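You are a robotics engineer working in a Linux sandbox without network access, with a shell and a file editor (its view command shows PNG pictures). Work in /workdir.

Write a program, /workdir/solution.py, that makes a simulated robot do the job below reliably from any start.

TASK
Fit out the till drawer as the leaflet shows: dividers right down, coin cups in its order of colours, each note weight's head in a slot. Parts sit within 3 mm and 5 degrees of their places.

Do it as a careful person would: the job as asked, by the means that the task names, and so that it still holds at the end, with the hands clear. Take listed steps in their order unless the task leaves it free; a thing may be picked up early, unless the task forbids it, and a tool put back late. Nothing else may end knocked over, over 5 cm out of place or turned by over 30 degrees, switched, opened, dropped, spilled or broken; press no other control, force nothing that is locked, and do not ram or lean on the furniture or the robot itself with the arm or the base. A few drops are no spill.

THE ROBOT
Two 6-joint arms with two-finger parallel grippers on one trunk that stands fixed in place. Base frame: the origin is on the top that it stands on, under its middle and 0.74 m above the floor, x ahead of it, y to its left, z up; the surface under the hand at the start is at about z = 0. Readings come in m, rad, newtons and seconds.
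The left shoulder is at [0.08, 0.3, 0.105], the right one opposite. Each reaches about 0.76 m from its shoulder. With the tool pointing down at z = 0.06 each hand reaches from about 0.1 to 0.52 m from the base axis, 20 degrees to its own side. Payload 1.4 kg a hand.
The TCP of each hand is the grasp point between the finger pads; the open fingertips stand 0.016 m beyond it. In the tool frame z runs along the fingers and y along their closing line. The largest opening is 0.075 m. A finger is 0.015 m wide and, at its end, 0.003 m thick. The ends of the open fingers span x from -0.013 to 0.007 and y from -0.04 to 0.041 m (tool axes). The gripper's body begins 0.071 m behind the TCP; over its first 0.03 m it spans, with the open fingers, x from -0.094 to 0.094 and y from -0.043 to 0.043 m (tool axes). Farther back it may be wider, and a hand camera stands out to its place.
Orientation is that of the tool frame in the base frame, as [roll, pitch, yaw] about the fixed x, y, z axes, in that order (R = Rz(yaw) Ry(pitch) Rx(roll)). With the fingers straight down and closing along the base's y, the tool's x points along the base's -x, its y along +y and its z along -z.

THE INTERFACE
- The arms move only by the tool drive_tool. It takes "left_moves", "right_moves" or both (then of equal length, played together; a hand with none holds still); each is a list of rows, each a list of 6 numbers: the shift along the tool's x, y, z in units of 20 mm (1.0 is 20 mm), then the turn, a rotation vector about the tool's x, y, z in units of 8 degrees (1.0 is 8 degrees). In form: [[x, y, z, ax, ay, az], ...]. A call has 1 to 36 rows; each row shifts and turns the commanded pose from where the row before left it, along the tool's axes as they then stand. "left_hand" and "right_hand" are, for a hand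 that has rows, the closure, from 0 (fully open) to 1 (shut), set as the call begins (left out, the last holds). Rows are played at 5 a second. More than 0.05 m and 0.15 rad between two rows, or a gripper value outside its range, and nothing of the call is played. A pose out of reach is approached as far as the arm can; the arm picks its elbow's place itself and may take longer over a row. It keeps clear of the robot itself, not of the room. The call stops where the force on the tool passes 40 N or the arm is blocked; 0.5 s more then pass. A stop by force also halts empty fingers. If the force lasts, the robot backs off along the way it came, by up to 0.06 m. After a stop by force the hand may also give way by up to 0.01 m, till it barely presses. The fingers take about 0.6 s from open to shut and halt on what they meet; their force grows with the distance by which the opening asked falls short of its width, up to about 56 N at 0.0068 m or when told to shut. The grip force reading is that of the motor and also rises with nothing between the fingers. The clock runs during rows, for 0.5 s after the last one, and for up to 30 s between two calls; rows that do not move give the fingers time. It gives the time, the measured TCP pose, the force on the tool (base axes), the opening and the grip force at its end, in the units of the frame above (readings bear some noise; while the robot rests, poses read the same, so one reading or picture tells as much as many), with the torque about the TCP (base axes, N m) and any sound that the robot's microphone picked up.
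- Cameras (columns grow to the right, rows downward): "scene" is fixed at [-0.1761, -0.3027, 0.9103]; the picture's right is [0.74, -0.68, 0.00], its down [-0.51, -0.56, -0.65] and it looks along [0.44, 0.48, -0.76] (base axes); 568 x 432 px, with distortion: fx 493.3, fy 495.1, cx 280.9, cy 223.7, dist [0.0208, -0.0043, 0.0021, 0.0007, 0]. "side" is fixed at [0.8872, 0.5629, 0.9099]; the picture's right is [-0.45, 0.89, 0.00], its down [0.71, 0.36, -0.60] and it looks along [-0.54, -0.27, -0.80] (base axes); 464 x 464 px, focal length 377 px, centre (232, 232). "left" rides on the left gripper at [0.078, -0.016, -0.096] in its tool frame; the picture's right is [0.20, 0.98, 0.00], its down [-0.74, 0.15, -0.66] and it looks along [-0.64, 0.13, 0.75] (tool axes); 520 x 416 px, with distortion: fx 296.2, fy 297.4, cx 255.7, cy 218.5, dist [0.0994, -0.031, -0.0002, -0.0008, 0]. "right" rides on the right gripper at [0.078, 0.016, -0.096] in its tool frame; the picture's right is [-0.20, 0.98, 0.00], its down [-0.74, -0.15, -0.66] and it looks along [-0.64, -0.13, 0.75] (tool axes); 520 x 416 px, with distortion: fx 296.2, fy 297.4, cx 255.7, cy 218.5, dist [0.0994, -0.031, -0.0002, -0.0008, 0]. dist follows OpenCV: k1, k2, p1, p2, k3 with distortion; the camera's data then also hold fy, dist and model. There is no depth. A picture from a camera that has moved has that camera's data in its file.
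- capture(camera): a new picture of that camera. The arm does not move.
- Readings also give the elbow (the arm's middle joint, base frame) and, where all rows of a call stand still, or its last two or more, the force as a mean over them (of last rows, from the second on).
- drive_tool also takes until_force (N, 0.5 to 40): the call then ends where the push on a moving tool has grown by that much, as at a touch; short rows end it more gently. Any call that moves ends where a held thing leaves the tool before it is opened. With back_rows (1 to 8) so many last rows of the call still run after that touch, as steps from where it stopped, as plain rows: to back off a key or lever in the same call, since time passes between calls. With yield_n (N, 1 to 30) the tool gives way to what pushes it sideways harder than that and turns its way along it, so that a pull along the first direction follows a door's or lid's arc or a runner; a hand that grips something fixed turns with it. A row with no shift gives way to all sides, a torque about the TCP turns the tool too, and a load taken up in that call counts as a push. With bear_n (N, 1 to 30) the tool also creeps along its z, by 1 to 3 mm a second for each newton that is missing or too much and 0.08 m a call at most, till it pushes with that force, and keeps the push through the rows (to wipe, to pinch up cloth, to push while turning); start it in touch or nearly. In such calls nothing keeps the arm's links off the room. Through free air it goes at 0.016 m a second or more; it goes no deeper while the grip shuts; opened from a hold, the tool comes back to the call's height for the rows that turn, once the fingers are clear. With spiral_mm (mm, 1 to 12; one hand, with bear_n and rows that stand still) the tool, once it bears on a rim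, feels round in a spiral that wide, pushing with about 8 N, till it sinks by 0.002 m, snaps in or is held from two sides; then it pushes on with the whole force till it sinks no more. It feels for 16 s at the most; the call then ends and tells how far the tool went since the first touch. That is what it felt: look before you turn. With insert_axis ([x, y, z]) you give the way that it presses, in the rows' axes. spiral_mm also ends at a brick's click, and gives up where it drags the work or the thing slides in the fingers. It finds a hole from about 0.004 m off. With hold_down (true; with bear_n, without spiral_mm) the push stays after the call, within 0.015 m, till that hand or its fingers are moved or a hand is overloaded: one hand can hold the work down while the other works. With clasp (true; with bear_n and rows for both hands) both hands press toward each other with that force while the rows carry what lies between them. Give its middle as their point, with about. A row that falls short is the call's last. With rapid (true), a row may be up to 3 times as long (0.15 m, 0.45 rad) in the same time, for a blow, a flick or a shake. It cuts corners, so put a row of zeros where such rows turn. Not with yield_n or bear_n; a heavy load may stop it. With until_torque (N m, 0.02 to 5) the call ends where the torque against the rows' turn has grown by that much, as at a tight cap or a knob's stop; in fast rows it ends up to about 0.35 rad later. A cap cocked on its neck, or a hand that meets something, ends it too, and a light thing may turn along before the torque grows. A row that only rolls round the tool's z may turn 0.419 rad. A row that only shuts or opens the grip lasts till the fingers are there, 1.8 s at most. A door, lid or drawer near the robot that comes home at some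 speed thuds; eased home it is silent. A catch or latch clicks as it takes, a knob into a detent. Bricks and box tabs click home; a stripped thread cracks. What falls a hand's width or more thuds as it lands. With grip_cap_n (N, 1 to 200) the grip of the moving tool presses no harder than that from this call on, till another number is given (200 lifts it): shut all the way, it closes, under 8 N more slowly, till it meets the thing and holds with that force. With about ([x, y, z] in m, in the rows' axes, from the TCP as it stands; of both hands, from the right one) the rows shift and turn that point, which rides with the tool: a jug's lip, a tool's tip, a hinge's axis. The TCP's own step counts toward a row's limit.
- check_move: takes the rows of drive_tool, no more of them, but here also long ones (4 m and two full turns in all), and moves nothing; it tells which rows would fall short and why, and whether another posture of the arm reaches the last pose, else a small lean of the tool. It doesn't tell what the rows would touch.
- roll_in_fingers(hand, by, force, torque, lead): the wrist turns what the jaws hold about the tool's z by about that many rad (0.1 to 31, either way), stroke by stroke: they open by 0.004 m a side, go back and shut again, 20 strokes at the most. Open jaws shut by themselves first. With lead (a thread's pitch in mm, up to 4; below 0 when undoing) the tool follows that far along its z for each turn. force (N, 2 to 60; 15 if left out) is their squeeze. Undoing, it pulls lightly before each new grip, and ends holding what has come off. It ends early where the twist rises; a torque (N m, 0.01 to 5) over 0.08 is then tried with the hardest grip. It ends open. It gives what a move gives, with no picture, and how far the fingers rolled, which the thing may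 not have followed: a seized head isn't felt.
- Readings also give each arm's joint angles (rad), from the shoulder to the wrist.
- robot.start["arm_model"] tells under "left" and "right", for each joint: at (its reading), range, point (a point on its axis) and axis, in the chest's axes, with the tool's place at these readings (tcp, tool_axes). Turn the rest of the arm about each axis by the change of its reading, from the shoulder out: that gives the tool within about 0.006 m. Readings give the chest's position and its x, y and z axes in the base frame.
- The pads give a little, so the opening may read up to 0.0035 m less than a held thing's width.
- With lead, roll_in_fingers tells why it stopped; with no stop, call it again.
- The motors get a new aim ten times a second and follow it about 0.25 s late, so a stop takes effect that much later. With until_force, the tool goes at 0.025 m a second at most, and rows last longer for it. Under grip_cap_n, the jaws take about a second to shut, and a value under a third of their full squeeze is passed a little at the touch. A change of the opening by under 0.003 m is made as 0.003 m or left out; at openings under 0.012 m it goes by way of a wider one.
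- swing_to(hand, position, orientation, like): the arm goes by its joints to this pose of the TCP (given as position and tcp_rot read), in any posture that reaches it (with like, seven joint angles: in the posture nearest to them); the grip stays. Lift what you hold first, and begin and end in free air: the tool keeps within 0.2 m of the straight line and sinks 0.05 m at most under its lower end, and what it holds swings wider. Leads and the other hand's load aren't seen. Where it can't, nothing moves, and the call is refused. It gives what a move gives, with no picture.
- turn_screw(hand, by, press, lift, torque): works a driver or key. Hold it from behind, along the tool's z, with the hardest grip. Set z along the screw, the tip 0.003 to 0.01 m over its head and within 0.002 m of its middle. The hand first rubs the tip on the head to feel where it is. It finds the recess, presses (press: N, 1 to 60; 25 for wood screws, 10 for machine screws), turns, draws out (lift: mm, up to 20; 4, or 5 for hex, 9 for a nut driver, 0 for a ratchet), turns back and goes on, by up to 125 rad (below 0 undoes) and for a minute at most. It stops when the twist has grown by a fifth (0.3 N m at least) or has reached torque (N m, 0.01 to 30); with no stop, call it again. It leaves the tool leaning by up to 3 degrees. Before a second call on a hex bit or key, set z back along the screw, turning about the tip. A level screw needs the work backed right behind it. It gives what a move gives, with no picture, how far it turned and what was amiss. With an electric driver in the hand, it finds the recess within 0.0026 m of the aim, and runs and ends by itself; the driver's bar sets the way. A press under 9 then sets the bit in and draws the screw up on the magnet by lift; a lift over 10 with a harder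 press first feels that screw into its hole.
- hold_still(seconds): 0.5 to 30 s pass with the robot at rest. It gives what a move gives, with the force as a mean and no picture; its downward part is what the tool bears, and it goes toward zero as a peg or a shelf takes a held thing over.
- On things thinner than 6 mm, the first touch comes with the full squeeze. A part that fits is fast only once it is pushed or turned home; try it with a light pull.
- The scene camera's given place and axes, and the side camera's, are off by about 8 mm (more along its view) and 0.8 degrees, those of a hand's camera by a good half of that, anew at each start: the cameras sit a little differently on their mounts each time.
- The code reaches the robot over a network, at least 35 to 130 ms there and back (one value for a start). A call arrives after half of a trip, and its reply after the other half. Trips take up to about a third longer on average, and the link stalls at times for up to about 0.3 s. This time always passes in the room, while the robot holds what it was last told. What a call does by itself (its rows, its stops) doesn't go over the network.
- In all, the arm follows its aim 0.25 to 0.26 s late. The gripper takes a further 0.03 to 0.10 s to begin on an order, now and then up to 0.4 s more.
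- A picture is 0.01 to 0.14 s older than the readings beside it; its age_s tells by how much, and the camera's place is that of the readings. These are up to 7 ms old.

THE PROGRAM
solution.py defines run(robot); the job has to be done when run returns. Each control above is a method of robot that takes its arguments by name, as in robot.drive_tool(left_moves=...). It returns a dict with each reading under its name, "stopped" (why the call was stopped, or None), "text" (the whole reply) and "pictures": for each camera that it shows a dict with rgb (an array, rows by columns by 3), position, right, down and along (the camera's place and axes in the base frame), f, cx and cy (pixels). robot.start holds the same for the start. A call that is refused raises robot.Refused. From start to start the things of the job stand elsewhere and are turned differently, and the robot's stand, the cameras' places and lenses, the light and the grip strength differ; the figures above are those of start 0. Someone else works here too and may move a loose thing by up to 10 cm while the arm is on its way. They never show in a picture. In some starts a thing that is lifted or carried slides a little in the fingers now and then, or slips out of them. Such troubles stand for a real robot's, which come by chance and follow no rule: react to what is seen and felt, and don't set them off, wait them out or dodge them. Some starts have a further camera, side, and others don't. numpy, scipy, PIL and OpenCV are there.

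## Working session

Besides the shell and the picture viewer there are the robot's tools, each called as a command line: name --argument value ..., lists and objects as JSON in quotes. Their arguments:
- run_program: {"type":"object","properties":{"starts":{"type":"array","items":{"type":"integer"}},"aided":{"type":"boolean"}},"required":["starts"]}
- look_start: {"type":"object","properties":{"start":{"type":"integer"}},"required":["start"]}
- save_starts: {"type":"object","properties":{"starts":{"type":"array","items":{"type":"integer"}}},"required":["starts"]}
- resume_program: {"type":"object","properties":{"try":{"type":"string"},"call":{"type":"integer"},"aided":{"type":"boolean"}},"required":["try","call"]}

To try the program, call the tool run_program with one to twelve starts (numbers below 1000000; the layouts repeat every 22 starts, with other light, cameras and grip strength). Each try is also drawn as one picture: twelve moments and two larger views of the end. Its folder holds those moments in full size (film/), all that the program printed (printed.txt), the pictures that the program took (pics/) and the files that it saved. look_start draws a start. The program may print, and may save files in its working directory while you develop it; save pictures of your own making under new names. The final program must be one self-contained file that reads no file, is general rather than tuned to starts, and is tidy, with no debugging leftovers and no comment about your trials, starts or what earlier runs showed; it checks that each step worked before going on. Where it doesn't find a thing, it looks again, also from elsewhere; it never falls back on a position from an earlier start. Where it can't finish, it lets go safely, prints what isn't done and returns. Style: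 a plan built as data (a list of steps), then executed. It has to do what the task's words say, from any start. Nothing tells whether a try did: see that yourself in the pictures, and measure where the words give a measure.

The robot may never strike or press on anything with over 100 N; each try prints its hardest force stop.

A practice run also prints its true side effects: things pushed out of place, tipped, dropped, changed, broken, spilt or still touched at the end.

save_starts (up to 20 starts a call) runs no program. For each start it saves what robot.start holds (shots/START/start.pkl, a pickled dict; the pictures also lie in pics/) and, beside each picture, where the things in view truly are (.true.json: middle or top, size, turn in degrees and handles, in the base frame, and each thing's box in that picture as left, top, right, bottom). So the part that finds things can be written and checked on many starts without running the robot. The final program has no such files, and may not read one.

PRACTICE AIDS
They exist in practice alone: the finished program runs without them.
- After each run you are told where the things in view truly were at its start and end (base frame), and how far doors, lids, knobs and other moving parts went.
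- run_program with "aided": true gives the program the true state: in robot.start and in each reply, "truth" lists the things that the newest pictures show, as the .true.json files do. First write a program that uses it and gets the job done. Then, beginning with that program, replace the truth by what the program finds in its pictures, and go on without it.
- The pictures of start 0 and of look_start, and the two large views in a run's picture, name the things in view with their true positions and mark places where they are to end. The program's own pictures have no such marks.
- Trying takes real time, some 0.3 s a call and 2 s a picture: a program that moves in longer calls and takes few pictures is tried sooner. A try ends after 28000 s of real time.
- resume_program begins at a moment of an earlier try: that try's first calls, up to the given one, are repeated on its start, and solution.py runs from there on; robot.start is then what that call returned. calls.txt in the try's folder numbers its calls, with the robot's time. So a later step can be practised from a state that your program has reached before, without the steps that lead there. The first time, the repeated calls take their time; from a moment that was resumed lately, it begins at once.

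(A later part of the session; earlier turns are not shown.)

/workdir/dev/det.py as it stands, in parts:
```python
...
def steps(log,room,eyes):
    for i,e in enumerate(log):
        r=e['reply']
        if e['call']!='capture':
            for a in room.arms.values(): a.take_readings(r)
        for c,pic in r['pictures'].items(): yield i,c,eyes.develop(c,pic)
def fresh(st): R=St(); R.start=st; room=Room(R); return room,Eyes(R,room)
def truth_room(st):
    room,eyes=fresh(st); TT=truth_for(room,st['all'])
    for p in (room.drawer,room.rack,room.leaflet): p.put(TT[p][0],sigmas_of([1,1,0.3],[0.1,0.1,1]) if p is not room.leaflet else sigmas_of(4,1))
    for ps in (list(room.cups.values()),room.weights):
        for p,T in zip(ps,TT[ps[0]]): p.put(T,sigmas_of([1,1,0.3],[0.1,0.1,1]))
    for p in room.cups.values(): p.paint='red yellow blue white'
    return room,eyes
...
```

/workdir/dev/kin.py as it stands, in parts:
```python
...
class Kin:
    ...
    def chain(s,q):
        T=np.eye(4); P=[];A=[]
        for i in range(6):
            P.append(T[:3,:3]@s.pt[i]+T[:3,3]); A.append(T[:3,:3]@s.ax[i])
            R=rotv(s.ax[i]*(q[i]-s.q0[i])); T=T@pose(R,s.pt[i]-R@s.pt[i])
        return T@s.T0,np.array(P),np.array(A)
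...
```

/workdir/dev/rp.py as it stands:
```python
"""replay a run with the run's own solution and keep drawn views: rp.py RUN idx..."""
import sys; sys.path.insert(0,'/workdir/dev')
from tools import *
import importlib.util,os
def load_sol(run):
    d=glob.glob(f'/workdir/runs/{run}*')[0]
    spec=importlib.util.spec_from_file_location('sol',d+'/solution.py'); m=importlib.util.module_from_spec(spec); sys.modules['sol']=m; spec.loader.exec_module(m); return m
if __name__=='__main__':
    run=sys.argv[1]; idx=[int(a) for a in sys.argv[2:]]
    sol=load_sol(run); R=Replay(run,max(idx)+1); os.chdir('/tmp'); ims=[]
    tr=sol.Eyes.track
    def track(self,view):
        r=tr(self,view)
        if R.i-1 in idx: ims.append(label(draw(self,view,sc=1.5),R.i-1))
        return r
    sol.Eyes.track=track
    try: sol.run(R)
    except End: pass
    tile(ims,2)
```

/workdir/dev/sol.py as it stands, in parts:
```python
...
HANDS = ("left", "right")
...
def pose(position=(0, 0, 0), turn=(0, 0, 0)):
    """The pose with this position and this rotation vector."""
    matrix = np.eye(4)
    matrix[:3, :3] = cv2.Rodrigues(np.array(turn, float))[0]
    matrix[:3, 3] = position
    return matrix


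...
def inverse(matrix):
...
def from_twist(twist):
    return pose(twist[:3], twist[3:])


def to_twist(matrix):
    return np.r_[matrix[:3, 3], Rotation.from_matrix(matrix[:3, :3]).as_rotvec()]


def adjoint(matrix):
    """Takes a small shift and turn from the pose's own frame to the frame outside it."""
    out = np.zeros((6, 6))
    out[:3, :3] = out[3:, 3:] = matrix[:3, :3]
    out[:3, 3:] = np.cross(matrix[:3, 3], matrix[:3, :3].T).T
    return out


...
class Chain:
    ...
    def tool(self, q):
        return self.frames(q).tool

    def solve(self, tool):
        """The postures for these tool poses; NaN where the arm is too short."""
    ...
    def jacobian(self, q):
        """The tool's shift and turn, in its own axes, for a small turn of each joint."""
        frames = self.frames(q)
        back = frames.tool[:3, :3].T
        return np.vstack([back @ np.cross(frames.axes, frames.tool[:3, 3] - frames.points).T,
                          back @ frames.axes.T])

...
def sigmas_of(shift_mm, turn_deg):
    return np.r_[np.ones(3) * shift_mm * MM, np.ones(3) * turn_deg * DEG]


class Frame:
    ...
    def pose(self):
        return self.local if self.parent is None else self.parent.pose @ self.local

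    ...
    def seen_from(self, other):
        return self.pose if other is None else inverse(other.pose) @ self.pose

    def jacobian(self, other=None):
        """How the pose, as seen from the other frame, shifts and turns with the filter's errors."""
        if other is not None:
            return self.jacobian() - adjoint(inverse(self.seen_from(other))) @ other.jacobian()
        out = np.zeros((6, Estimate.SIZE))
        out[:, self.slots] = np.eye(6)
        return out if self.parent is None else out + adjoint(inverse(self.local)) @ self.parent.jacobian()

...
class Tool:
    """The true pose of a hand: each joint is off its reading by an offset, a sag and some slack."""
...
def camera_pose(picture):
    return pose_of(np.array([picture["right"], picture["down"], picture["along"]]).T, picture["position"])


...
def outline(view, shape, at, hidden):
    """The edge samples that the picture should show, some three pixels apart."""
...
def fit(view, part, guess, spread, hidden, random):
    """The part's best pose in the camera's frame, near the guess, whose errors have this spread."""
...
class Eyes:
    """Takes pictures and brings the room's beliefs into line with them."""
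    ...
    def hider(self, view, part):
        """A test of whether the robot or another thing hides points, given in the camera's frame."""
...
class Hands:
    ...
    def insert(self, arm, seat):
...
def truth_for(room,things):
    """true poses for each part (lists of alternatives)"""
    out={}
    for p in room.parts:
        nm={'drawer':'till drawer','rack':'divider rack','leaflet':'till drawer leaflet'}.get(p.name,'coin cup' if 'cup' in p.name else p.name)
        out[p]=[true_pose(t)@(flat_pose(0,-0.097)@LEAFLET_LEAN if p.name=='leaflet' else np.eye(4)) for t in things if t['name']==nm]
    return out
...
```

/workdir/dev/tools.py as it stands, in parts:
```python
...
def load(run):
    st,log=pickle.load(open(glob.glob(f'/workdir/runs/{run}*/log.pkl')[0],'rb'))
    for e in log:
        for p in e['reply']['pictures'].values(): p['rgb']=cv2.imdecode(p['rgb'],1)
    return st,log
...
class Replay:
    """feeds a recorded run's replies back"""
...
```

View /workdir/dev/m.png

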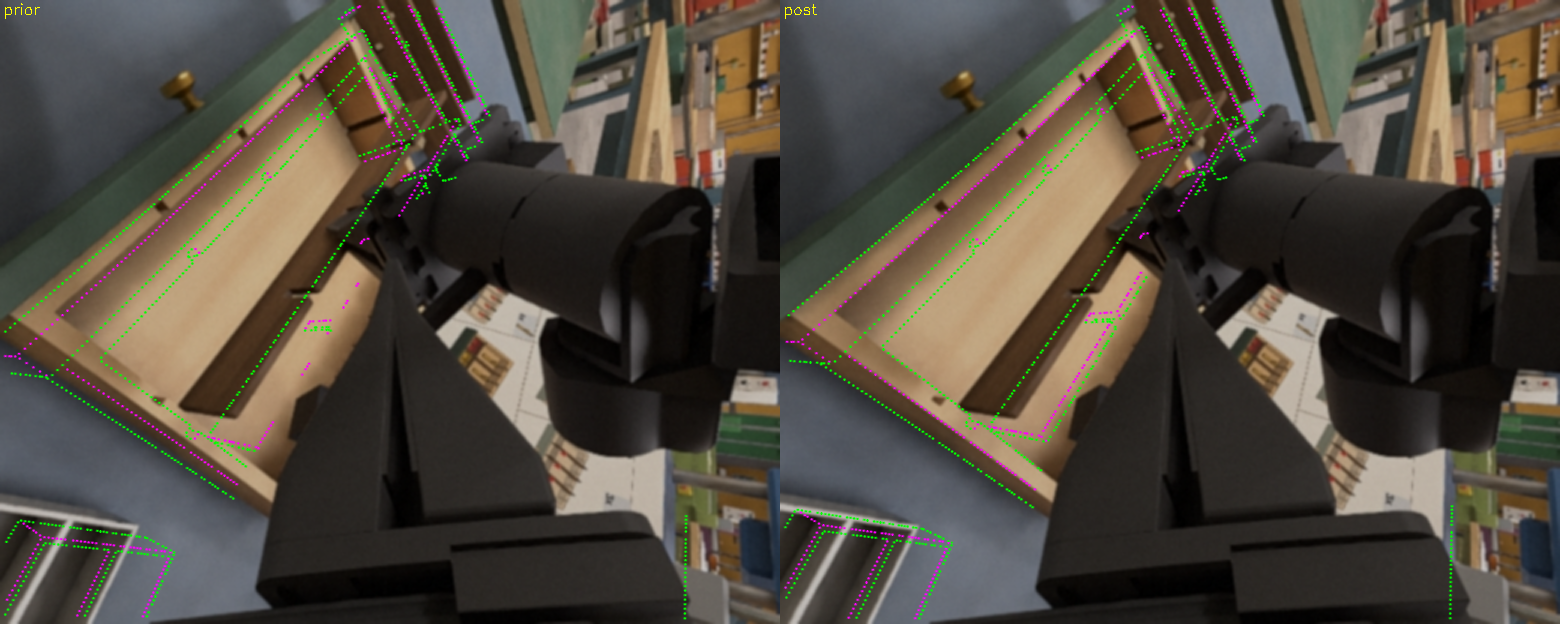

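```bash
cd /workdir && cat > dev/t.py <<'EOF'
import sys; sys.path.insert(0,'/workdir/dev')
from rp import *
run='016'; sol=load_sol(run); R=Replay(run,60); os.chdir('/tmp'); ims=[]
dv=sol.Eyes.develop; tr=sol.Eyes.track
L0={}
def develop(self,name,pic):
    if name in sol.HANDS:
        a=self.room.arms[name]
        loc=sol.inverse(a.chain.tool(a.tool.read))@sol.camera_pose(pic)
        L0.setdefault(name,loc)
        print(R.i-1,name,'pic-vs-read',(sol.to_twist(sol.inverse(L0[name])@loc)*[1e3,1e3,1e3,57,57,57]).round(1),'q',a.tool.read.round(2),'err',(a.tool.errors[0]*1e3).round(0),'sd',(np.sqrt(np.diag(self.room.estimate.spread)[a.tool.slots][:6])*1e3).round(0))
    return dv(self,name,pic)
sol.Eyes.develop=develop
def track(self,view):
    r=tr(self,view)
    print('     ',' '.join(f"{p.name[:5]}{f.score:.2f}/{f.share:.1f}" for p,f in r.items() if f.length>0))
    return r
sol.Eyes.track=track
try: sol.run(R)
except End: pass
EOF
python dev/t.py; cat dev/cal2.py
```

```text
5 left pic-vs-read [0. 0. 0. 0. 0. 0.] q [ 0.7  -0.34  1.58  1.44  1.25  1.72] err [0. 0. 0. 0. 0. 0.] sd [30. 30. 30. 30. 30. 30.]
      
7 left pic-vs-read [ 0.1 -0.1 -0.   0.  -0.1  0. ] q [ 0.27 -0.34  1.62  1.42  1.21  1.74] err [ -1.  -7. -22.  25.  44. -18.] sd [27. 26. 23. 20. 12. 23.]
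      yello0.85/0.6 white0.73/1.0 note 0.56/1.0 note 0.63/1.0
9 left pic-vs-read [-0.  -0.3 -0.   0.  -0.1 -0.1] q [-0.17 -0.3   1.6   1.4   1.2   1.74] err [  7. -40. -10.  42.  46. -24.] sd [18. 15. 22. 15. 10. 18.]
      white0.81/0.3
11 left pic-vs-read [ 0.1  0.  -0.   0.  -0.  -0.1] q [-0.61 -0.32  1.59  1.41  1.2   1.73] err [ 13. -33. -13.  38.  46. -18.] sd [18. 14. 22. 15. 10. 17.]
      drawe0.76/0.5
13 left pic-vs-read [-0.2  0.3  0.4  0.   0.  -0.2] q [-1.03 -0.32  1.61  1.41  1.2   1.74] err [ 15. -29. -15.  37.  45. -17.] sd [18. 14. 21. 15. 10. 16.]
      drawe0.78/0.3
15 left pic-vs-read [ 0.2 -0.  -0.1  0.1  0.  -0. ] q [-1.46 -0.33  1.6   1.4   1.22  1.73] err [ 14. -28. -17.  38.  40. -19.] sd [18. 14. 21. 15. 10. 16.]
      drawe0.71/0.2 rack0.43/0.2 long 0.89/0.3 short0.85/0.3 short0.85/0.3 short0.85/0.3
17 left pic-vs-read [-0.1 -0.   0.   0.1  0.1  0. ] q [-1.89 -0.32  1.59  1.4   1.22  1.74] err [ 11. -29. -16.  39.  38. -23.] sd [17. 14. 21. 15.  9. 16.]
      drawe0.66/0.1 rack0.50/0.0 long 0.68/0.1 short0.69/0.0 short0.85/0.1
20 right pic-vs-read [0. 0. 0. 0. 0. 0.] q [ 0.7  -0.34  1.57  1.44  1.22  1.73] err [0. 0. 0. 0. 0. 0.] sd [30. 30. 30. 30. 30. 30.]
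      drawe0.79/0.2 red c0.53/0.2 yello0.80/1.0 white0.34/1.0 note 0.63/1.0 note 0.21/0.9 note 0.50/1.0 note 0.38/1.0
22 right pic-vs-read [ 0.3 -0.4 -0.3  0.  -0.  -0. ] q [ 0.19 -0.38  1.64  1.41  1.18  1.66] err [ 77.  27. -41.  30.  76.  57.] sd [11. 18. 22. 16. 10. 16.]
      red c0.63/1.0 yello0.71/0.7 blue 0.76/1.0 white0.35/0.1 note 0.39/0.9 note 0.58/1.0 note 0.47/1.0
24 right pic-vs-read [ 0.2  0.1 -0.   0.  -0.1  0. ] q [-0.23 -0.36  1.62  1.44  1.19  1.67] err [ 67.  20. -29.   5.  59.  53.] sd [ 9. 14. 21. 12.  8. 11.]
      red c0.78/0.9 blue 0.80/0.6 note 0.65/0.7
26 right pic-vs-read [-0.1 -0.3 -0.   0.   0.   0. ] q [-0.66 -0.35  1.61  1.44  1.2   1.66] err [ 64.  12. -26.   5.  50.  53.] sd [ 9. 13. 21. 12.  7. 11.]
      red c0.74/0.2
28 right pic-vs-read [ 0.3  0.2 -0.2  0.1 -0.1 -0. ] q [-1.08 -0.37  1.61  1.44  1.21  1.68] err [ 64.  12. -26.   5.  50.  53.] sd [ 9. 13. 21. 12.  7. 11.]
      
30 right pic-vs-read [ 0.2  0.1 -0.1  0.1 -0.1 -0. ] q [-1.51 -0.36  1.62  1.44  1.21  1.66] err [ 64.  12. -26.   5.  50.  53.] sd [ 9. 13. 21. 12.  7. 11.]
      
32 right pic-vs-read [ 0.1 -0.3 -0.2  0.1 -0.1 -0. ] q [-1.94 -0.38  1.61  1.44  1.2   1.68] err [ 64.  12. -26.   5.  50.  53.] sd [ 9. 13. 21. 12.  7. 11.]
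      
      drawe0.80/1.0 rack0.78/0.2 red c0.64/1.0 yello0.68/1.0 blue 0.37/0.3 white0.66/1.0 note 0.55/1.0 note 0.63/1.0 note 0.59/1.0 note 0.57/1.0 long 0.70/0.1 short0.67/0.4 short0.57/0.6 short0.56/0.6
      drawe0.79/1.0 rack0.90/0.7 leafl0.79/1.0 red c0.61/1.0 yello0.63/1.0 blue 0.60/1.0 white0.65/1.0 note 0.50/1.0 note 0.55/1.0 note 0.47/1.0 note 0.50/1.0 long 0.64/0.9 short0.74/0.8 short0.60/0.8 short0.59/0.8
37 left pic-vs-read [-0.3 -0.  -0.2  0.1  0.  -0.1] q [-0.13  0.61  0.99  0.8   1.17  1.99] err [ 20. -23.  -9.  20.  46.  -3.] sd [ 9. 13. 21. 13.  8. 11.]
      drawe0.72/0.1 leafl0.77/0.4
39 left pic-vs-read [0.  0.1 0.1 0.  0.1 0.1] q [-1.31 -0.25  2.32  1.28  0.51  1.72] err [  3.  -1.  -7.  25.  41. -20.] sd [ 5.  7. 20. 10.  7.  8.]
      drawe0.83/0.8 leafl0.44/0.2 red c0.57/1.0 yello0.66/1.0 blue 0.57/0.6 white0.65/0.8 note 0.44/1.0 note 0.57/1.0 note 0.63/0.7 note 0.59/1.0
41 left pic-vs-read [ 0.3 -0.1 -0.1 -0.   0.  -0.1] q [-1.66  0.19  1.39  1.41  0.68  1.66] err [  7.  -6.  -8.  27.  47. -19.] sd [ 4.  5. 16.  6.  6.  7.]
      drawe0.72/0.5 rack0.83/0.6 leafl0.37/0.1 long 0.83/0.8 short0.54/0.7 short0.66/0.6 short0.85/0.8
43 left pic-vs-read [ 0.3  0.1  0.  -0.  -0.1  0. ] q [-1.18  0.68  0.95  1.12  1.07 -0.93] err [  8.  -5. -11.  31.  47. -18.] sd [ 4.  4. 16.  5.  6.  7.]
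      rack0.95/0.2 leafl0.77/0.3 long 0.68/0.4 short0.83/0.3 short0.85/0.3 short0.87/0.2
45 left pic-vs-read [-0.  -0.   0.1 -0.  -0.  -0.1] q [-1.18  0.68  1.13  0.96  1.08 -0.94] err [  7.  -6. -10.  28.  32. -16.] sd [ 3.  3. 15.  5.  3.  7.]
      rack0.94/0.3 leafl0.78/0.2 long 0.67/0.5 short0.79/0.4 short0.79/0.3 short0.89/0.1
52 right pic-vs-read [ 0.1  0.2 -0.7  0.1  0.  -0.1] q [0.98 0.12 1.74 0.18 1.12 1.59] err [ 67.  13. -25.   2.  52.  60.] sd [ 9. 13. 21. 11.  7. 10.]
      drawe0.46/0.6 rack0.22/0.1 leafl0.05/0.1 white0.21/0.5 long 0.15/0.6 short0.43/0.3 short0.41/0.4 short0.24/0.6
53 left pic-vs-read [-0.  -0.   0.2  0.  -0.1 -0.2] q [ 0.24 -0.07  1.91  1.37  2.08  1.77] err [  7.  -6. -14.  28.  33. -15.] sd [ 3.  3. 14.  4.  3.  7.]
      drawe0.71/0.5 leafl0.77/0.0 long 0.65/0.4 short0.61/0.1 short0.65/0.2
55 right pic-vs-read [ 0.3  0.3 -0.8  0.3  0.1 -0.1] q [0.98 0.12 1.74 0.18 1.12 1.59] err [ 52.  26. -17.  -9.  41.  42.] sd [ 5.  9. 19.  8.  6.  8.]
      drawe0.46/0.6 rack0.44/0.1 leafl0.05/0.1 white0.16/0.5 long 0.19/0.8 short0.36/0.3 short0.52/0.4 short0.47/0.6
56 left pic-vs-read [ 0.1 -0.1 -0.1  0.  -0.1 -0.1] q [ 0.2  -0.09  1.95  1.31  2.03  1.71] err [  7.  -7. -11.  28.  33. -17.] sd [ 3.  3. 14.  4.  2.  5.]
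      drawe0.71/0.5 leafl0.91/0.0 long 0.66/0.4 short0.57/0.0 short0.58/0.1
58 right pic-vs-read [ 0.3  0.3 -0.8  0.3  0.1 -0.1] q [0.98 0.12 1.74 0.18 1.12 1.59] err [ 52.  27. -17.  -8.  39.  41.] sd [ 5.  8. 19.  8.  6.  8.]
      drawe0.46/0.6 rack0.38/0.1 leafl0.05/0.1 white0.16/0.5 long 0.20/0.7 short0.35/0.3 short0.53/0.4 short0.48/0.6
59 left pic-vs-read [-0.4 -0.2  0.2 -0.1  0.1 -0.2] q [ 0.19 -0.08  1.95  1.31  2.03  1.72] err [  7.  -7. -10.  28.  33. -17.] sd [ 3.  3. 14.  4.  2.  5.]
      drawe0.71/0.4 long 0.65/0.4 short0.53/0.1 short0.57/0.2
from vis0 import *
from scipy.optimize import least_squares
W,data=pickle.load(open('cal1.pkl','rb'))
def grav(K,q):
    T,P,A=K.chain(q); ms=[(1.47,(P[1]+P[2])/2,2),(0.98,(P[2]+P[3])/2,3),(0.47,(P[3]+P[4])/2,4),(0.4,P[5],5),(0.9,tf(T,np.array([-0.03,0,-0.1])),6)]
    return np.array([sum(np.cross(c-P[j],[0,0,-9.81*m])@A[j] for m,c,n in ms if j<n) for j in range(6)])
CAL={}
for h,(K,X,L) in data.items():
    print(h,np.round([l[4] for l in L],2))
    G=[grav(K,l[0]) for l in L]
    for mode in (1,):
        def res(x,raw=False):
            out=[]
            for (q,qc,T,H,inl,_),g in zip(L,G):
                qq=q+x[:6]+(mode>0)*x[15:21]*g+(mode>1)*x[21:27]*np.where(np.abs(g)>0.15,np.sign(g),np.tanh((qc-q)/0.004))+(mode>2)*x[27:33]*(q-K.q0)
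                C=K.fk(qq)@X@expm(x[6:12]); Cm=W@expm([x[12],x[13],0,0,0,x[14]])@inv(T); Cm=Cm@inv(X); C=C@inv(X)
                out.append(np.r_[(C[:3,3]-Cm[:3,3])*1e3,np.degrees(logr(C[:3,:3]@Cm[:3,:3].T))*4])
            if raw: return np.array(out)
            return np.r_[np.ravel(out),x[:6]/0.05,x[6:9]/0.004,x[9:12]/0.008,x[12:14]/0.003,x[14]/0.01,x[15:21]/0.02,x[21:27]/0.01,x[27:33]/0.02]
        s=least_squares(res,np.zeros(33),loss='cauchy',f_scale=1.5,x_scale=0.01); r=res(s.x,True)
        print(mode,'med',np.median(np.abs(r),0)*1.48*[1,1,1,.25,.25,.25],'\n  off',s.x[:6]*1e3,'he',s.x[6:12]*1e3,'\n  ',np.round(s.x[12:]*1e3,1))
    CAL[h]=s.x
```

```bash
cd /workdir && cat dev/det.py dev/exp8.py; python - <<'EOF'
import sys; sys.path.insert(0,'/workdir/dev')
from tools import *
st,log=load('016')
for t in st['truth']: print({k:t[k] for k in ('name','centre','yaw','foot_top_z') if k in t})
print(st.keys())
EOF
```

```text
from tools import *
from sol import *
class St: pass
def steps(log,room,eyes):
    for i,e in enumerate(log):
        r=e['reply']
        if e['call']!='capture':
            for a in room.arms.values(): a.take_readings(r)
        for c,pic in r['pictures'].items(): yield i,c,eyes.develop(c,pic)
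def fresh(st): R=St(); R.start=st; room=Room(R); return room,Eyes(R,room)
def truth_room(st):
    room,eyes=fresh(st); TT=truth_for(room,st['all'])
    for p in (room.drawer,room.rack,room.leaflet): p.put(TT[p][0],sigmas_of([1,1,0.3],[0.1,0.1,1]) if p is not room.leaflet else sigmas_of(4,1))
    for ps in (list(room.cups.values()),room.weights):
        for p,T in zip(ps,TT[ps[0]]): p.put(T,sigmas_of([1,1,0.3],[0.1,0.1,1]))
    for p in room.cups.values(): p.paint='red yellow blue white'
    return room,eyes
def replay(run,rows):
    st,log=load(run); room,eyes=truth_room(st); GT={}
    for i,c,v in steps(log[:36],room,eyes): eyes.track(v); GT[i]=[(p.shape,p.seen_from(v.camera)) for p in room.parts]
    room,eyes=fresh(st)
    for i,c,v in steps(log[:36],room,eyes):
        for p in [room.drawer,room.rack,room.leaflet,*room.cups.values(),room.weights[0]]:
            for *feat,T in eyes.candidates(v,p):
                uv=v.project(carry(T,p.shape.corners)); ok=v.inside(uv)|(v.inside(uv).sum()==0); size=np.ptp(uv[ok],axis=0).max()
                d=[min(np.linalg.norm(uv-v.project(carry(U@F,p.shape.corners)),axis=1)[ok].mean() for s,U in GT[i] if s is p.shape) for F in (np.eye(4),flat_pose(0,0,np.pi))]
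                if p.shape is CUP: d[0]=min(d)
                tol=3+0.03*size
                rows.append((run[-2:],i,c,p.name,'good' if d[0]<tol else 'flip' if d[1]<tol*2 else 'near' if d[0]<3*tol else 'bad',*map(float,feat)))
if __name__=='__main__':
    rows=[]
    for run in RUNS[int(sys.argv[1])::2]: replay(run,rows)
    pickle.dump(rows,open(f'det{sys.argv[1]}.pkl','wb'))

import time
def report(room,things,tag=''):
    TT=truth_for(room,things); out=[]
    for p in room.parts:
        if not p.known: out.append(p.name+' UNKNOWN')
        elif TT[p]:
            d=off_by(p,p.pose,TT[p]); out.append(f"{p.name[:6]}({d[0]:.0f},{d[1]:.0f},{d[2]:.0f};{d[5]:.0f})")
    dbg(tag,' '.join(out))
def run(robot):
    R=Rec(robot); room=Room(R); eyes=Eyes(R,room); scout=Scout(room,eyes); t=time.time()
    def things():
        seen={}
        for r in [R.start]+[e['reply'] for e in R.log]:
            for x in r.get('truth') or []: seen[(x['name'],*np.round(x['centre'],2))]=x
        return list(seen.values())
    s0=eyes.search
    def search(view,part,enough):
        f=s0(view,part,enough)
        if f.quality>FAINT: dbg('  ',len(R.log),part.name,round(f.quality,2),f.pose[:2,3].round(3),'taken'*bool(f.quality>=enough))
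        return f
    eyes.search=search
    try:
        scout.find(room.parts); report(room,things(),f'found {time.time()-t:.0f}s {len(R.log)}')
        dbg(scout.read_leaflet())
        for p in [room.drawer,room.rack]+room.weights: dbg(p.name,scout.inspect(p),end=';')
        report(room,things(),f'\nend {time.time()-t:.0f}s {len(R.log)}')
        for a in room.arms.values(): dbg((a.tool.errors*1e3).round(1).tolist())
    except Trouble as e: dbg('TROUBLE',e); report(room,things())
    finally: R.start['all']=things(); R.save()
{'name': 'till drawer', 'centre': [0.343, 0.311, 0.033], 'yaw': -95.0, 'foot_top_z': [0.0, 0.066]}
{'name': 'long divider', 'centre': [0.321, 0.736, 0.029], 'yaw': 9.0, 'foot_top_z': [0.006, 0.052]}
{'name': 'short divider', 'centre': [0.329, 0.687, 0.029], 'yaw': 9.0, 'foot_top_z': [0.006, 0.052]}
{'name': 'short divider', 'centre': [0.336, 0.637, 0.029], 'yaw': 9.0, 'foot_top_z': [0.006, 0.052]}
{'name': 'short divider', 'centre': [0.344, 0.588, 0.029], 'yaw': 9.0, 'foot_top_z': [0.006, 0.052]}
{'name': 'coin cup', 'centre': [0.337, -0.126, 0.019], 'yaw': 120.0, 'foot_top_z': [0.0, 0.038]}
{'name': 'coin cup', 'centre': [0.177, -0.001, 0.019], 'yaw': -17.0, 'foot_top_z': [0.0, 0.038]}
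{'name': 'coin cup', 'centre': [0.186, -0.118, 0.019], 'yaw': -144.0, 'foot_top_z': [0.0, 0.038]}
{'name': 'coin cup', 'centre': [0.311, 0.048, 0.019], 'yaw': 8.0, 'foot_top_z': [0.0, 0.038]}
{'name': 'note weight', 'centre': [0.556, 0.067, 0.021], 'yaw': -103.0, 'foot_top_z': [0.0, 0.042]}
{'name': 'note weight', 'centre': [0.462, 0.019, 0.021], 'yaw': -89.0, 'foot_top_z': [0.0, 0.042]}
{'name': 'note weight', 'centre': [0.551, -0.062, 0.021], 'yaw': 110.0, 'foot_top_z': [0.0, 0.042]}
{'name': 'note weight', 'centre': [0.498, -0.171, 0.021], 'yaw': -53.0, 'foot_top_z': [0.0, 0.042]}
{'name': 'till drawer leaflet', 'centre': [0.685, 0.342, 0.133], 'yaw': -90.0, 'foot_top_z': [0.0, 0.265]}
{'name': 'divider rack', 'centre': [0.332, 0.662, 0.009], 'yaw': -81.0, 'foot_top_z': [0.0, 0.018]}
dict_keys(['stopped', 'text', 'time', 'left_position', 'left_tcp_rot', 'left_ft_force', 'left_ft_torque', 'left_opening', 'left_gripper_force', 'left_joint angles', 'left_elbow', 'right_position', 'right_tcp_rot', 'right_ft_force', 'right_ft_torque', 'right_opening', 'right_gripper_force', 'right_joint angles', 'right_elbow', 'chest position', 'chest axes', 'truth', 'pictures', 'arm_model', 'all'])
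```

```bash
cd /workdir && python dev/rp.py 016 20 22 24 26 2>&1 | tail -5
```

```text
(no output)
```

View /workdir/dev/m.png

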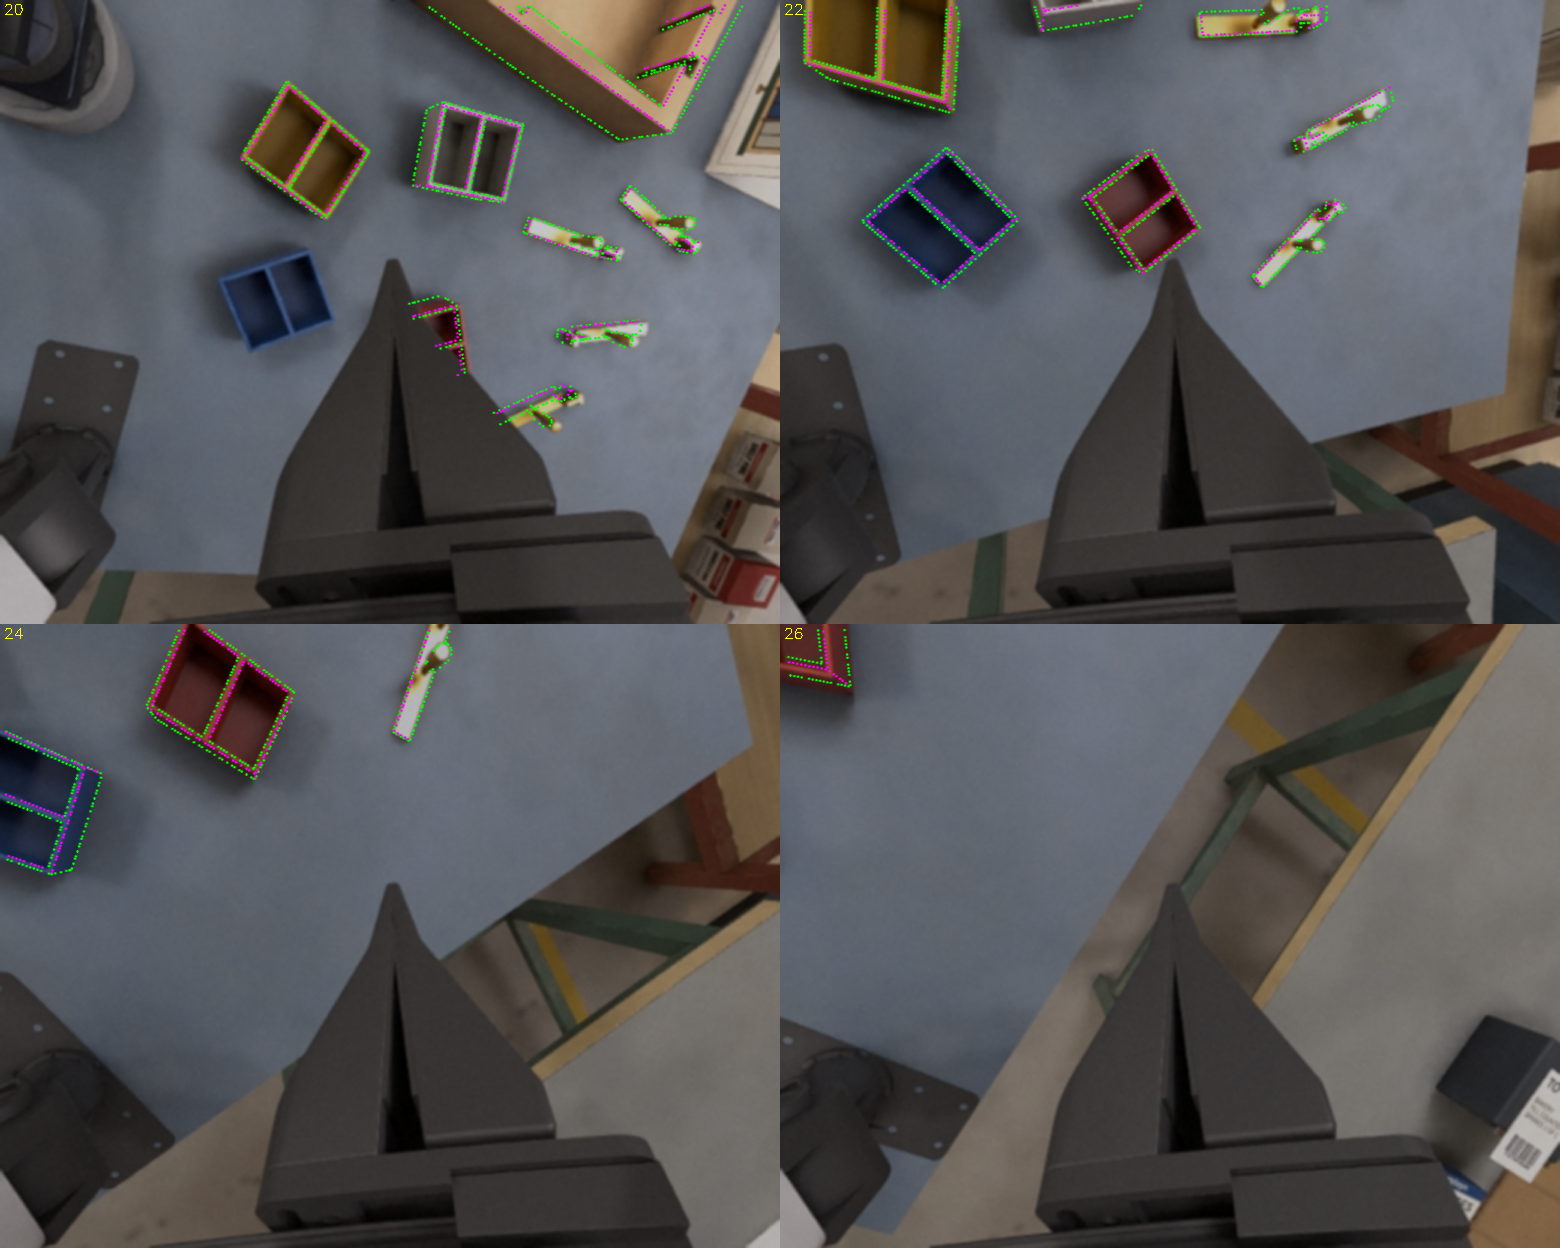

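```bash
cd /workdir && cat > dev/cal3.py <<'EOF'
"""true camera poses from the truth, by a joint fit; saves rows for model fitting"""
import sys; sys.path.insert(0,'/workdir/dev')
from det import *
def joint(room,eyes,v,C0,parts,wide):
    # camera pose C: iterate fits of parts at their true poses
    rng=room.random; C=C0; S=np.diag(wide**2)
    P=np.linalg.inv(S); out=[]
    for p in parts:
        rel=inverse(C)@p.pose; A=-adjoint(inverse(rel))      # part twist per camera twist
        N=np.diag(sigmas_of([.5,.5,.2],[.05,.05,.4])**2)
        hid=eyes.hider(v,p)
        f=max((fit(v,p,rel,A@S@A.T+N,hid,rng) for _ in range(3)),key=lambda f:f.score*min(1,f.length/300))
        if f.score>0.55 and f.length>120:
            step=to_twist(inverse(rel)@f.pose); pull=f.information@step+np.linalg.solve(A@S@A.T+N,step)
            so=np.linalg.inv(np.eye(6)+f.information@N); I=so@f.information; pull=so@pull
            S=np.linalg.inv(np.linalg.inv(S)+A.T@I@A); C=C@from_twist(S@A.T@pull); out.append(f'{p.name[:4]}{f.score:.2f}')
    return C,S,out
if __name__=='__main__':
    run=sys.argv[1]; st,log=load(run); room,eyes=truth_room(st); rows=[]
    for i,c,v in steps(log[:int(sys.argv[2])],room,eyes):
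        if c not in HANDS: continue
        a=room.arms[c]
        parts=[p for p in room.parts if p is not room.leaflet and (i<46 or p is not room.dividers[0])]
        parts.sort(key=lambda p:-len(outline(v,p.shape,p.seen_from(v.camera),eyes.hider(v,p)).points))
        C,S,out=joint(room,eyes,v,v.camera.pose,parts,sigmas_of(12,3))
        d=to_twist(inverse(v.camera.pose)@C)
        print(i,c,(d/sigmas_of(1,1)).round(1),(np.sqrt(np.diag(S))/sigmas_of(1,1)).round(1),*out,flush=True)
        if out: rows.append((i,c,a.tool.read,C,S))
    pickle.dump(rows,open(f'/tmp/cal_{run}.pkl','wb'))
EOF
cd dev && cp ../runs/016_start0/solution.py sol.py && python cal3.py 016 60
```

```text
5 left [ 1.2  1.7 -4.7 -2.7 -1.9  0.5] [0.6 0.7 0.3 0.1 0.1 0.1] yell0.73 red 0.60 whit0.74 draw0.74 note0.65 note0.60 note0.59
7 left [ 3.4  0.5 -7.6 -2.  -2.4  0.8] [0.8 0.6 0.3 0.1 0.1 0.1] draw0.81 whit0.73 yell0.77 note0.62
9 left [ 4.  -3.5 -9.7 -2.  -2.2  0.7] [0.8 0.7 0.2 0.1 0.1 0.1] draw0.82 whit0.73
11 left [  7.5  -4.  -10.9  -1.7  -2.1   0.4] [0.8 0.9 0.4 0.1 0.1 0.1] draw0.76 long0.62 rack0.56 shor0.61 shor0.57 shor0.80
13 left [  8.   -1.3 -13.5  -1.2  -1.5   0.4] [0.6 0.8 0.5 0.1 0.1 0.1] draw0.79 rack0.92 long0.82 shor0.78 shor0.81 shor0.93
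15 left [  9.2   2.9 -14.1  -1.   -0.9   0.6] [0.8 1.7 1.2 0.3 0.1 0.1] draw0.73 long0.90 shor0.88 shor0.87 shor0.90
17 left [  1.7  12.1 -19.8  -0.8  -0.6   0.5] [2.6 3.  1.9 0.2 0.2 0.4] draw0.78
20 right [ 1.9  8.2 -5.1  0.   0.5  1.2] [0.7 0.7 0.4 0.1 0.1 0.1] draw0.79 yell0.68 whit0.70 blue0.62 note0.60 note0.62 note0.60
22 right [ 2.4  5.3 -7.5  0.4  0.6  1. ] [0.7 0.9 0.4 0.1 0.1 0.1] blue0.81 yell0.74 red 0.69 note0.56 note0.62 note0.61 whit0.56
24 right [ -1.6   1.  -14.3   0.2   1.4   0.8] [1.1 1.3 0.7 0.2 0.1 0.1] red 0.80 blue0.87 note0.60
26 right [-8.1 -2.6 -8.5  0.7  1.6  1. ] [6.6 6.1 4.9 0.4 0.5 0.5] red 0.84
28 right [0. 0. 0. 0. 0. 0.] [12. 12. 12.  3.  3.  3.]
30 right [0. 0. 0. 0. 0. 0.] [12. 12. 12.  3.  3.  3.]
32 right [0. 0. 0. 0. 0. 0.] [12. 12. 12.  3.  3.  3.]
37 left [ -4.6  -2.9 -18.   -0.8  -2.9  -0.7] [2.2 1.8 0.8 0.2 0.3 0.4] draw0.74
39 left [  9.9 -12.3  -2.9  -2.   -1.5   1.2] [0.5 0.7 0.3 0.1 0.  0.1] draw0.83 yell0.65 red 0.57 whit0.65 note0.65 note0.63 note0.58
41 left [17.2 -9.6 -7.8 -1.8 -1.5  0.8] [0.6 0.7 0.5 0.1 0.1 0.1] draw0.72 long0.83 shor0.86 shor0.65 shor0.59
43 left [  8.2  13.3 -14.2  -1.3  -1.7  -3.4] [1.2 1.3 1.6 0.3 0.4 0.3] long0.81
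45 left [-2.7 19.1 -0.6 -0.2  0.5  2.5] [0.6 0.3 0.5 0.1 0.2 0.1] rack0.87 long0.72 shor0.79 shor0.75
52 right [ 8.5  7.4 -2.5 -0.1  2.   0.8] [2.2 1.1 1.  0.3 0.4 0.2] whit0.85 shor0.61
53 left [-7.5  8.4 -6.9 -1.8 -1.7 -0.7] [1.1 0.4 0.6 0.1 0.4 0.1] draw0.71
55 right [12.4  5.8 -3.2 -0.2  1.5  0.6] [0.5 0.7 0.4 0.1 0.1 0.1] draw0.66 whit0.83 shor0.67
56 left [-5.9  7.7 -8.6 -1.9 -1.9 -0.4] [1.1 0.4 0.6 0.1 0.4 0.2] draw0.71
58 right [ 8.2  7.1 -2.2 -0.2  2.1  0.8] [2.1 1.1 1.  0.3 0.4 0.2] whit0.85 shor0.65
59 left [-6.9  8.1 -9.  -1.8 -1.8 -0.6] [1.  0.4 0.6 0.1 0.4 0.2] draw0.71
```

```bash
cd /workdir/dev && cat > cal4.py <<'EOF'
import sys; sys.path.insert(0,'/workdir/dev')
from det import *
from scipy.optimize import least_squares
np.set_printoptions(precision=1,suppress=True,linewidth=200)
def fitarm(a,rows,use,verbose=True):
    X=a.camera.local
    sig=np.r_[np.full(6,.03),np.array([1e-6,2,4,5,5,5])*1e-3,sigmas_of(4,.4),sigmas_of(4,.4) if 'base' in use else np.full(6,1e-9),np.full(6,.01 if 'gain' in use else 1e-9)]
    def pred(x,q):
        qq=q+x[:6]+(Tool.SAG+x[6:12])*a.chain.load(q)+x[24:30]*(q-[0,.4,1.3,1.4,1.57,0])
        B=pose(a.chain.base); return B@from_twist(x[18:24])@inverse(B)@a.chain.tool(qq)@X@from_twist(x[12:18]),qq
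    def res(z,raw=False):
        x=z*sig; out=[]
        for i,c,q,C,S in rows:
            P,qq=pred(x,q); d=to_twist(inverse(C)@P); J=adjoint(inverse(X))@a.chain.jacobian(qq)
            L=np.linalg.cholesky(S+J@np.diag(Tool.SLACK**2)@J.T+np.diag(sigmas_of(.5,.1)**2))
            out.append(d/sigmas_of(1,1) if raw else np.linalg.solve(L,d))
        return np.array(out) if raw else np.r_[np.ravel(out),z]
    s=least_squares(res,np.zeros(30),loss='soft_l1',f_scale=2); x=s.x*sig*1e3
    print(a.hand,use,'cost',round(s.cost,1),'n',6*len(rows),'off',x[:6],'sag',x[6:12],'he',x[12:18],*(['base',x[18:24]] if 'base' in use else []),*(['gain',x[24:]] if 'gain' in use else []))
    if verbose:
        for r,d in zip(rows,res(s.x,True)): print('   ',r[0],d)
for run in sys.argv[1:]:
    st,log=load(run); room,eyes=fresh(st); rows=pickle.load(open(f'/tmp/cal_{run}.pkl','rb'))
    for h,a in room.arms.items():
        for use in ((),('base',),('gain',)): fitarm(a,[r for r in rows if r[1]==h],use,verbose=not use)
EOF
python cal4.py 016
```

```text
left () cost 227.6 n 90 off [ 16.9   3.4 -20.6  51.5  28.6 -13.2] sag [-0.  -1.  -7.3  2.1 -1.6  0.1] he [-1.2 -3.5  1.5 -9.6 -8.3 -4.4]
    5 [ 4.3 -1.5 -5.4  1.1 -0.1  0.1]
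    7 [ 2.3 -1.1 -2.8  0.4  0.3 -0.1]
    9 [ 1.7  2.6 -0.8  0.4  0.1 -0.1]
    11 [-1.8  3.1  0.7  0.1  0.1  0.3]
    13 [-2.2  0.5  3.2 -0.5 -0.6  0.3]
    15 [-3.7 -3.5  3.6 -0.7 -1.1  0.1]
    17 [  3.9 -12.9   9.1  -0.8  -1.5   0.2]
    37 [ 6.  -4.3 -3.3  0.1  0.1  1. ]
    39 [-3.8  0.8 -3.2 -0.5 -0.  -0.2]
    41 [-7.9 -1.5 -1.7 -0.2 -0.5  0.4]
    43 [-12.9   2.3  13.6   1.2   0.8   5.7]
    45 [ 0.2 -1.2  1.2  0.  -1.3 -0.2]
    53 [ 5.8  1.   2.2  0.  -0.9  0.3]
    56 [ 4.1  1.   3.3  0.1 -0.6  0. ]
    59 [ 5.1  0.6  3.6  0.  -0.7  0.2]
left ('base',) cost 109.5 n 90 off [  4.4  -0.1 -18.6  40.4  29.4 -19.6] sag [-0.  -0.8 -4.4  3.8  5.4  0.6] he [ 1.5  0.8 -2.7 -7.2 -1.9 -0.5] base [  9.2  -2.8  -2.3   3.5 -10.9  -0.2]
left ('gain',) cost 219.5 n 90 off [ 10.7   1.8 -24.3  47.8  31.6  -4.7] sag [-0.  -0.8 -6.3  4.2 -0.  -0.2] he [-0.5 -3.4 -0.2 -6.8 -7.1 -5.4] gain [-7.8 -5.5 -2.5 14.9  3.1 -7.5]
right () cost 28.9 n 42 off [-24.2   2.1 -21.9  19.5 -14.   -9.1] sag [ 0.   0.1 -3.2 -0.6  0.   0.1] he [-2.  -1.  -0.4 -0.1  0.6  1. ]
    20 [-0.8 -1.9 -4.3  0.7  0.3 -0.1]
    22 [-1.3  0.4 -2.2  0.2  0.3  0.1]
    24 [ 2.5  5.   4.8  0.4 -0.6  0.3]
    26 [ 9.3  8.6 -0.8 -0.1 -0.7  0.1]
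    52 [ 3.1 -1.  -0.7  0.  -0.5 -0. ]
    55 [-0.8  0.6 -0.   0.1  0.1  0.1]
    58 [ 3.4 -0.7 -0.9  0.1 -0.5 -0.1]
right ('base',) cost 17.1 n 42 off [ -7.7  -4.5 -15.6  21.5  -6.2   5.1] sag [ 0.  -0.6 -3.6 -1.8 -0.8  0.1] he [-4.2  2.1  0.6 -0.3 -0.8  1.7] base [ 7.   0.2  0.3 -4.9 -4.2 -0.4]
right ('gain',) cost 26.5 n 42 off [-16.3  -2.6 -21.8  16.  -10.8  -4.9] sag [-0.   0.5 -2.2  0.2  0.4  0.3] he [-0.9 -0.8 -0.7 -0.1  0.3  0.5] gain [-9.   0.8 -1.3  3.9  2.2 -0.6]
```

```bash
cd /workdir/dev && cat > cal3.py <<'EOF'
"""relative poses of things with known truth, for model fitting"""
import sys; sys.path.insert(0,'/workdir/dev')
from det import *
def joint(room,eyes,v,C0,parts,wide):
    rng=room.random; C=C0; S=np.diag(wide**2); out=[]
    for p in parts:
        rel=inverse(C)@p.pose; A=-adjoint(inverse(rel))
        N=np.diag(sigmas_of([.7,.7,.3],[.05,.05,.5])**2)
        hid=eyes.hider(v,p)
        f=max((fit(v,p,rel,A@S@A.T+N,hid,rng) for _ in range(1 if out else 4)),key=lambda f:f.score*min(1,f.length/300))
        if f.score>(0.58 if out else 0.66) and f.length>(150 if out else 300):
            step=to_twist(inverse(rel)@f.pose); pull=f.information@step+np.linalg.solve(A@S@A.T+N,step)
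            out.append((room.parts.index(p),f.pose,f.information,np.linalg.solve(A@S@A.T+N,step),f.score))
            so=np.linalg.inv(np.eye(6)+f.information@N); I=so@f.information; pull=so@pull
            S=np.linalg.inv(np.linalg.inv(S)+A.T@I@A); C=C@from_twist(S@A.T@pull)
    return out
if __name__=='__main__':
  for run in sys.argv[1:]:
    st,log=load(run); room,eyes=truth_room(st); rows=[]
    TT=truth_for(room,st['all'])
    for i,c,v in steps(log[:62],room,eyes):
        if c not in HANDS: continue
        a=room.arms[c]
        parts=[p for p in room.parts if p is not room.leaflet and p not in room.dividers]
        parts.sort(key=lambda p:-len(outline(v,p.shape,p.seen_from(v.camera),eyes.hider(v,p)).points))
        out=joint(room,eyes,v,v.camera.pose,parts,sigmas_of(12,3))
        if out: rows.append((i,c,a.tool.read,out))
    print(run,len(rows),sum(len(r[3]) for r in rows),flush=True)
    pickle.dump(([p.pose for p in room.parts],rows),open(f'/workdir/dev/data/cal_{run}.pkl','wb'))
EOF
mkdir -p data; export OMP_NUM_THREADS=1 OPENBLAS_NUM_THREADS=1
(python cal3.py 016_start0 013_start10 013_start20 014_start3 011_start47 011_start48 011_start53 > /tmp/a.txt 2>&1 &) ; python cal3.py 015_start2 014_start10 010_start46 011_start54 011_start58 011_start60 011_start62; sleep 20; cat /tmp/a.txt
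```

```text
015_start2 11 21
014_start10 1 7
010_start46 17 37
011_start54 19 48
011_start58 22 53
011_start60 20 59
011_start62 18 41
016_start0 19 49
013_start10 0 0
013_start20 0 0
Traceback (most recent call last):
  File "/workdir/dev/cal3.py", line 19, in <module>
    st,log=load(run); room,eyes=truth_room(st); rows=[]
                                ~~~~~~~~~~^^^^
  File "/workdir/dev/det.py", line 13, in truth_room
    for p in (room.drawer,room.rack,room.leaflet): p.put(TT[p][0],sigmas_of([1,1,0.3],[0.1,0.1,1]) if p is not room.leaflet else sigmas_of(4,1))
                                                         ~~~~~^^^
IndexError: list index out of range
```

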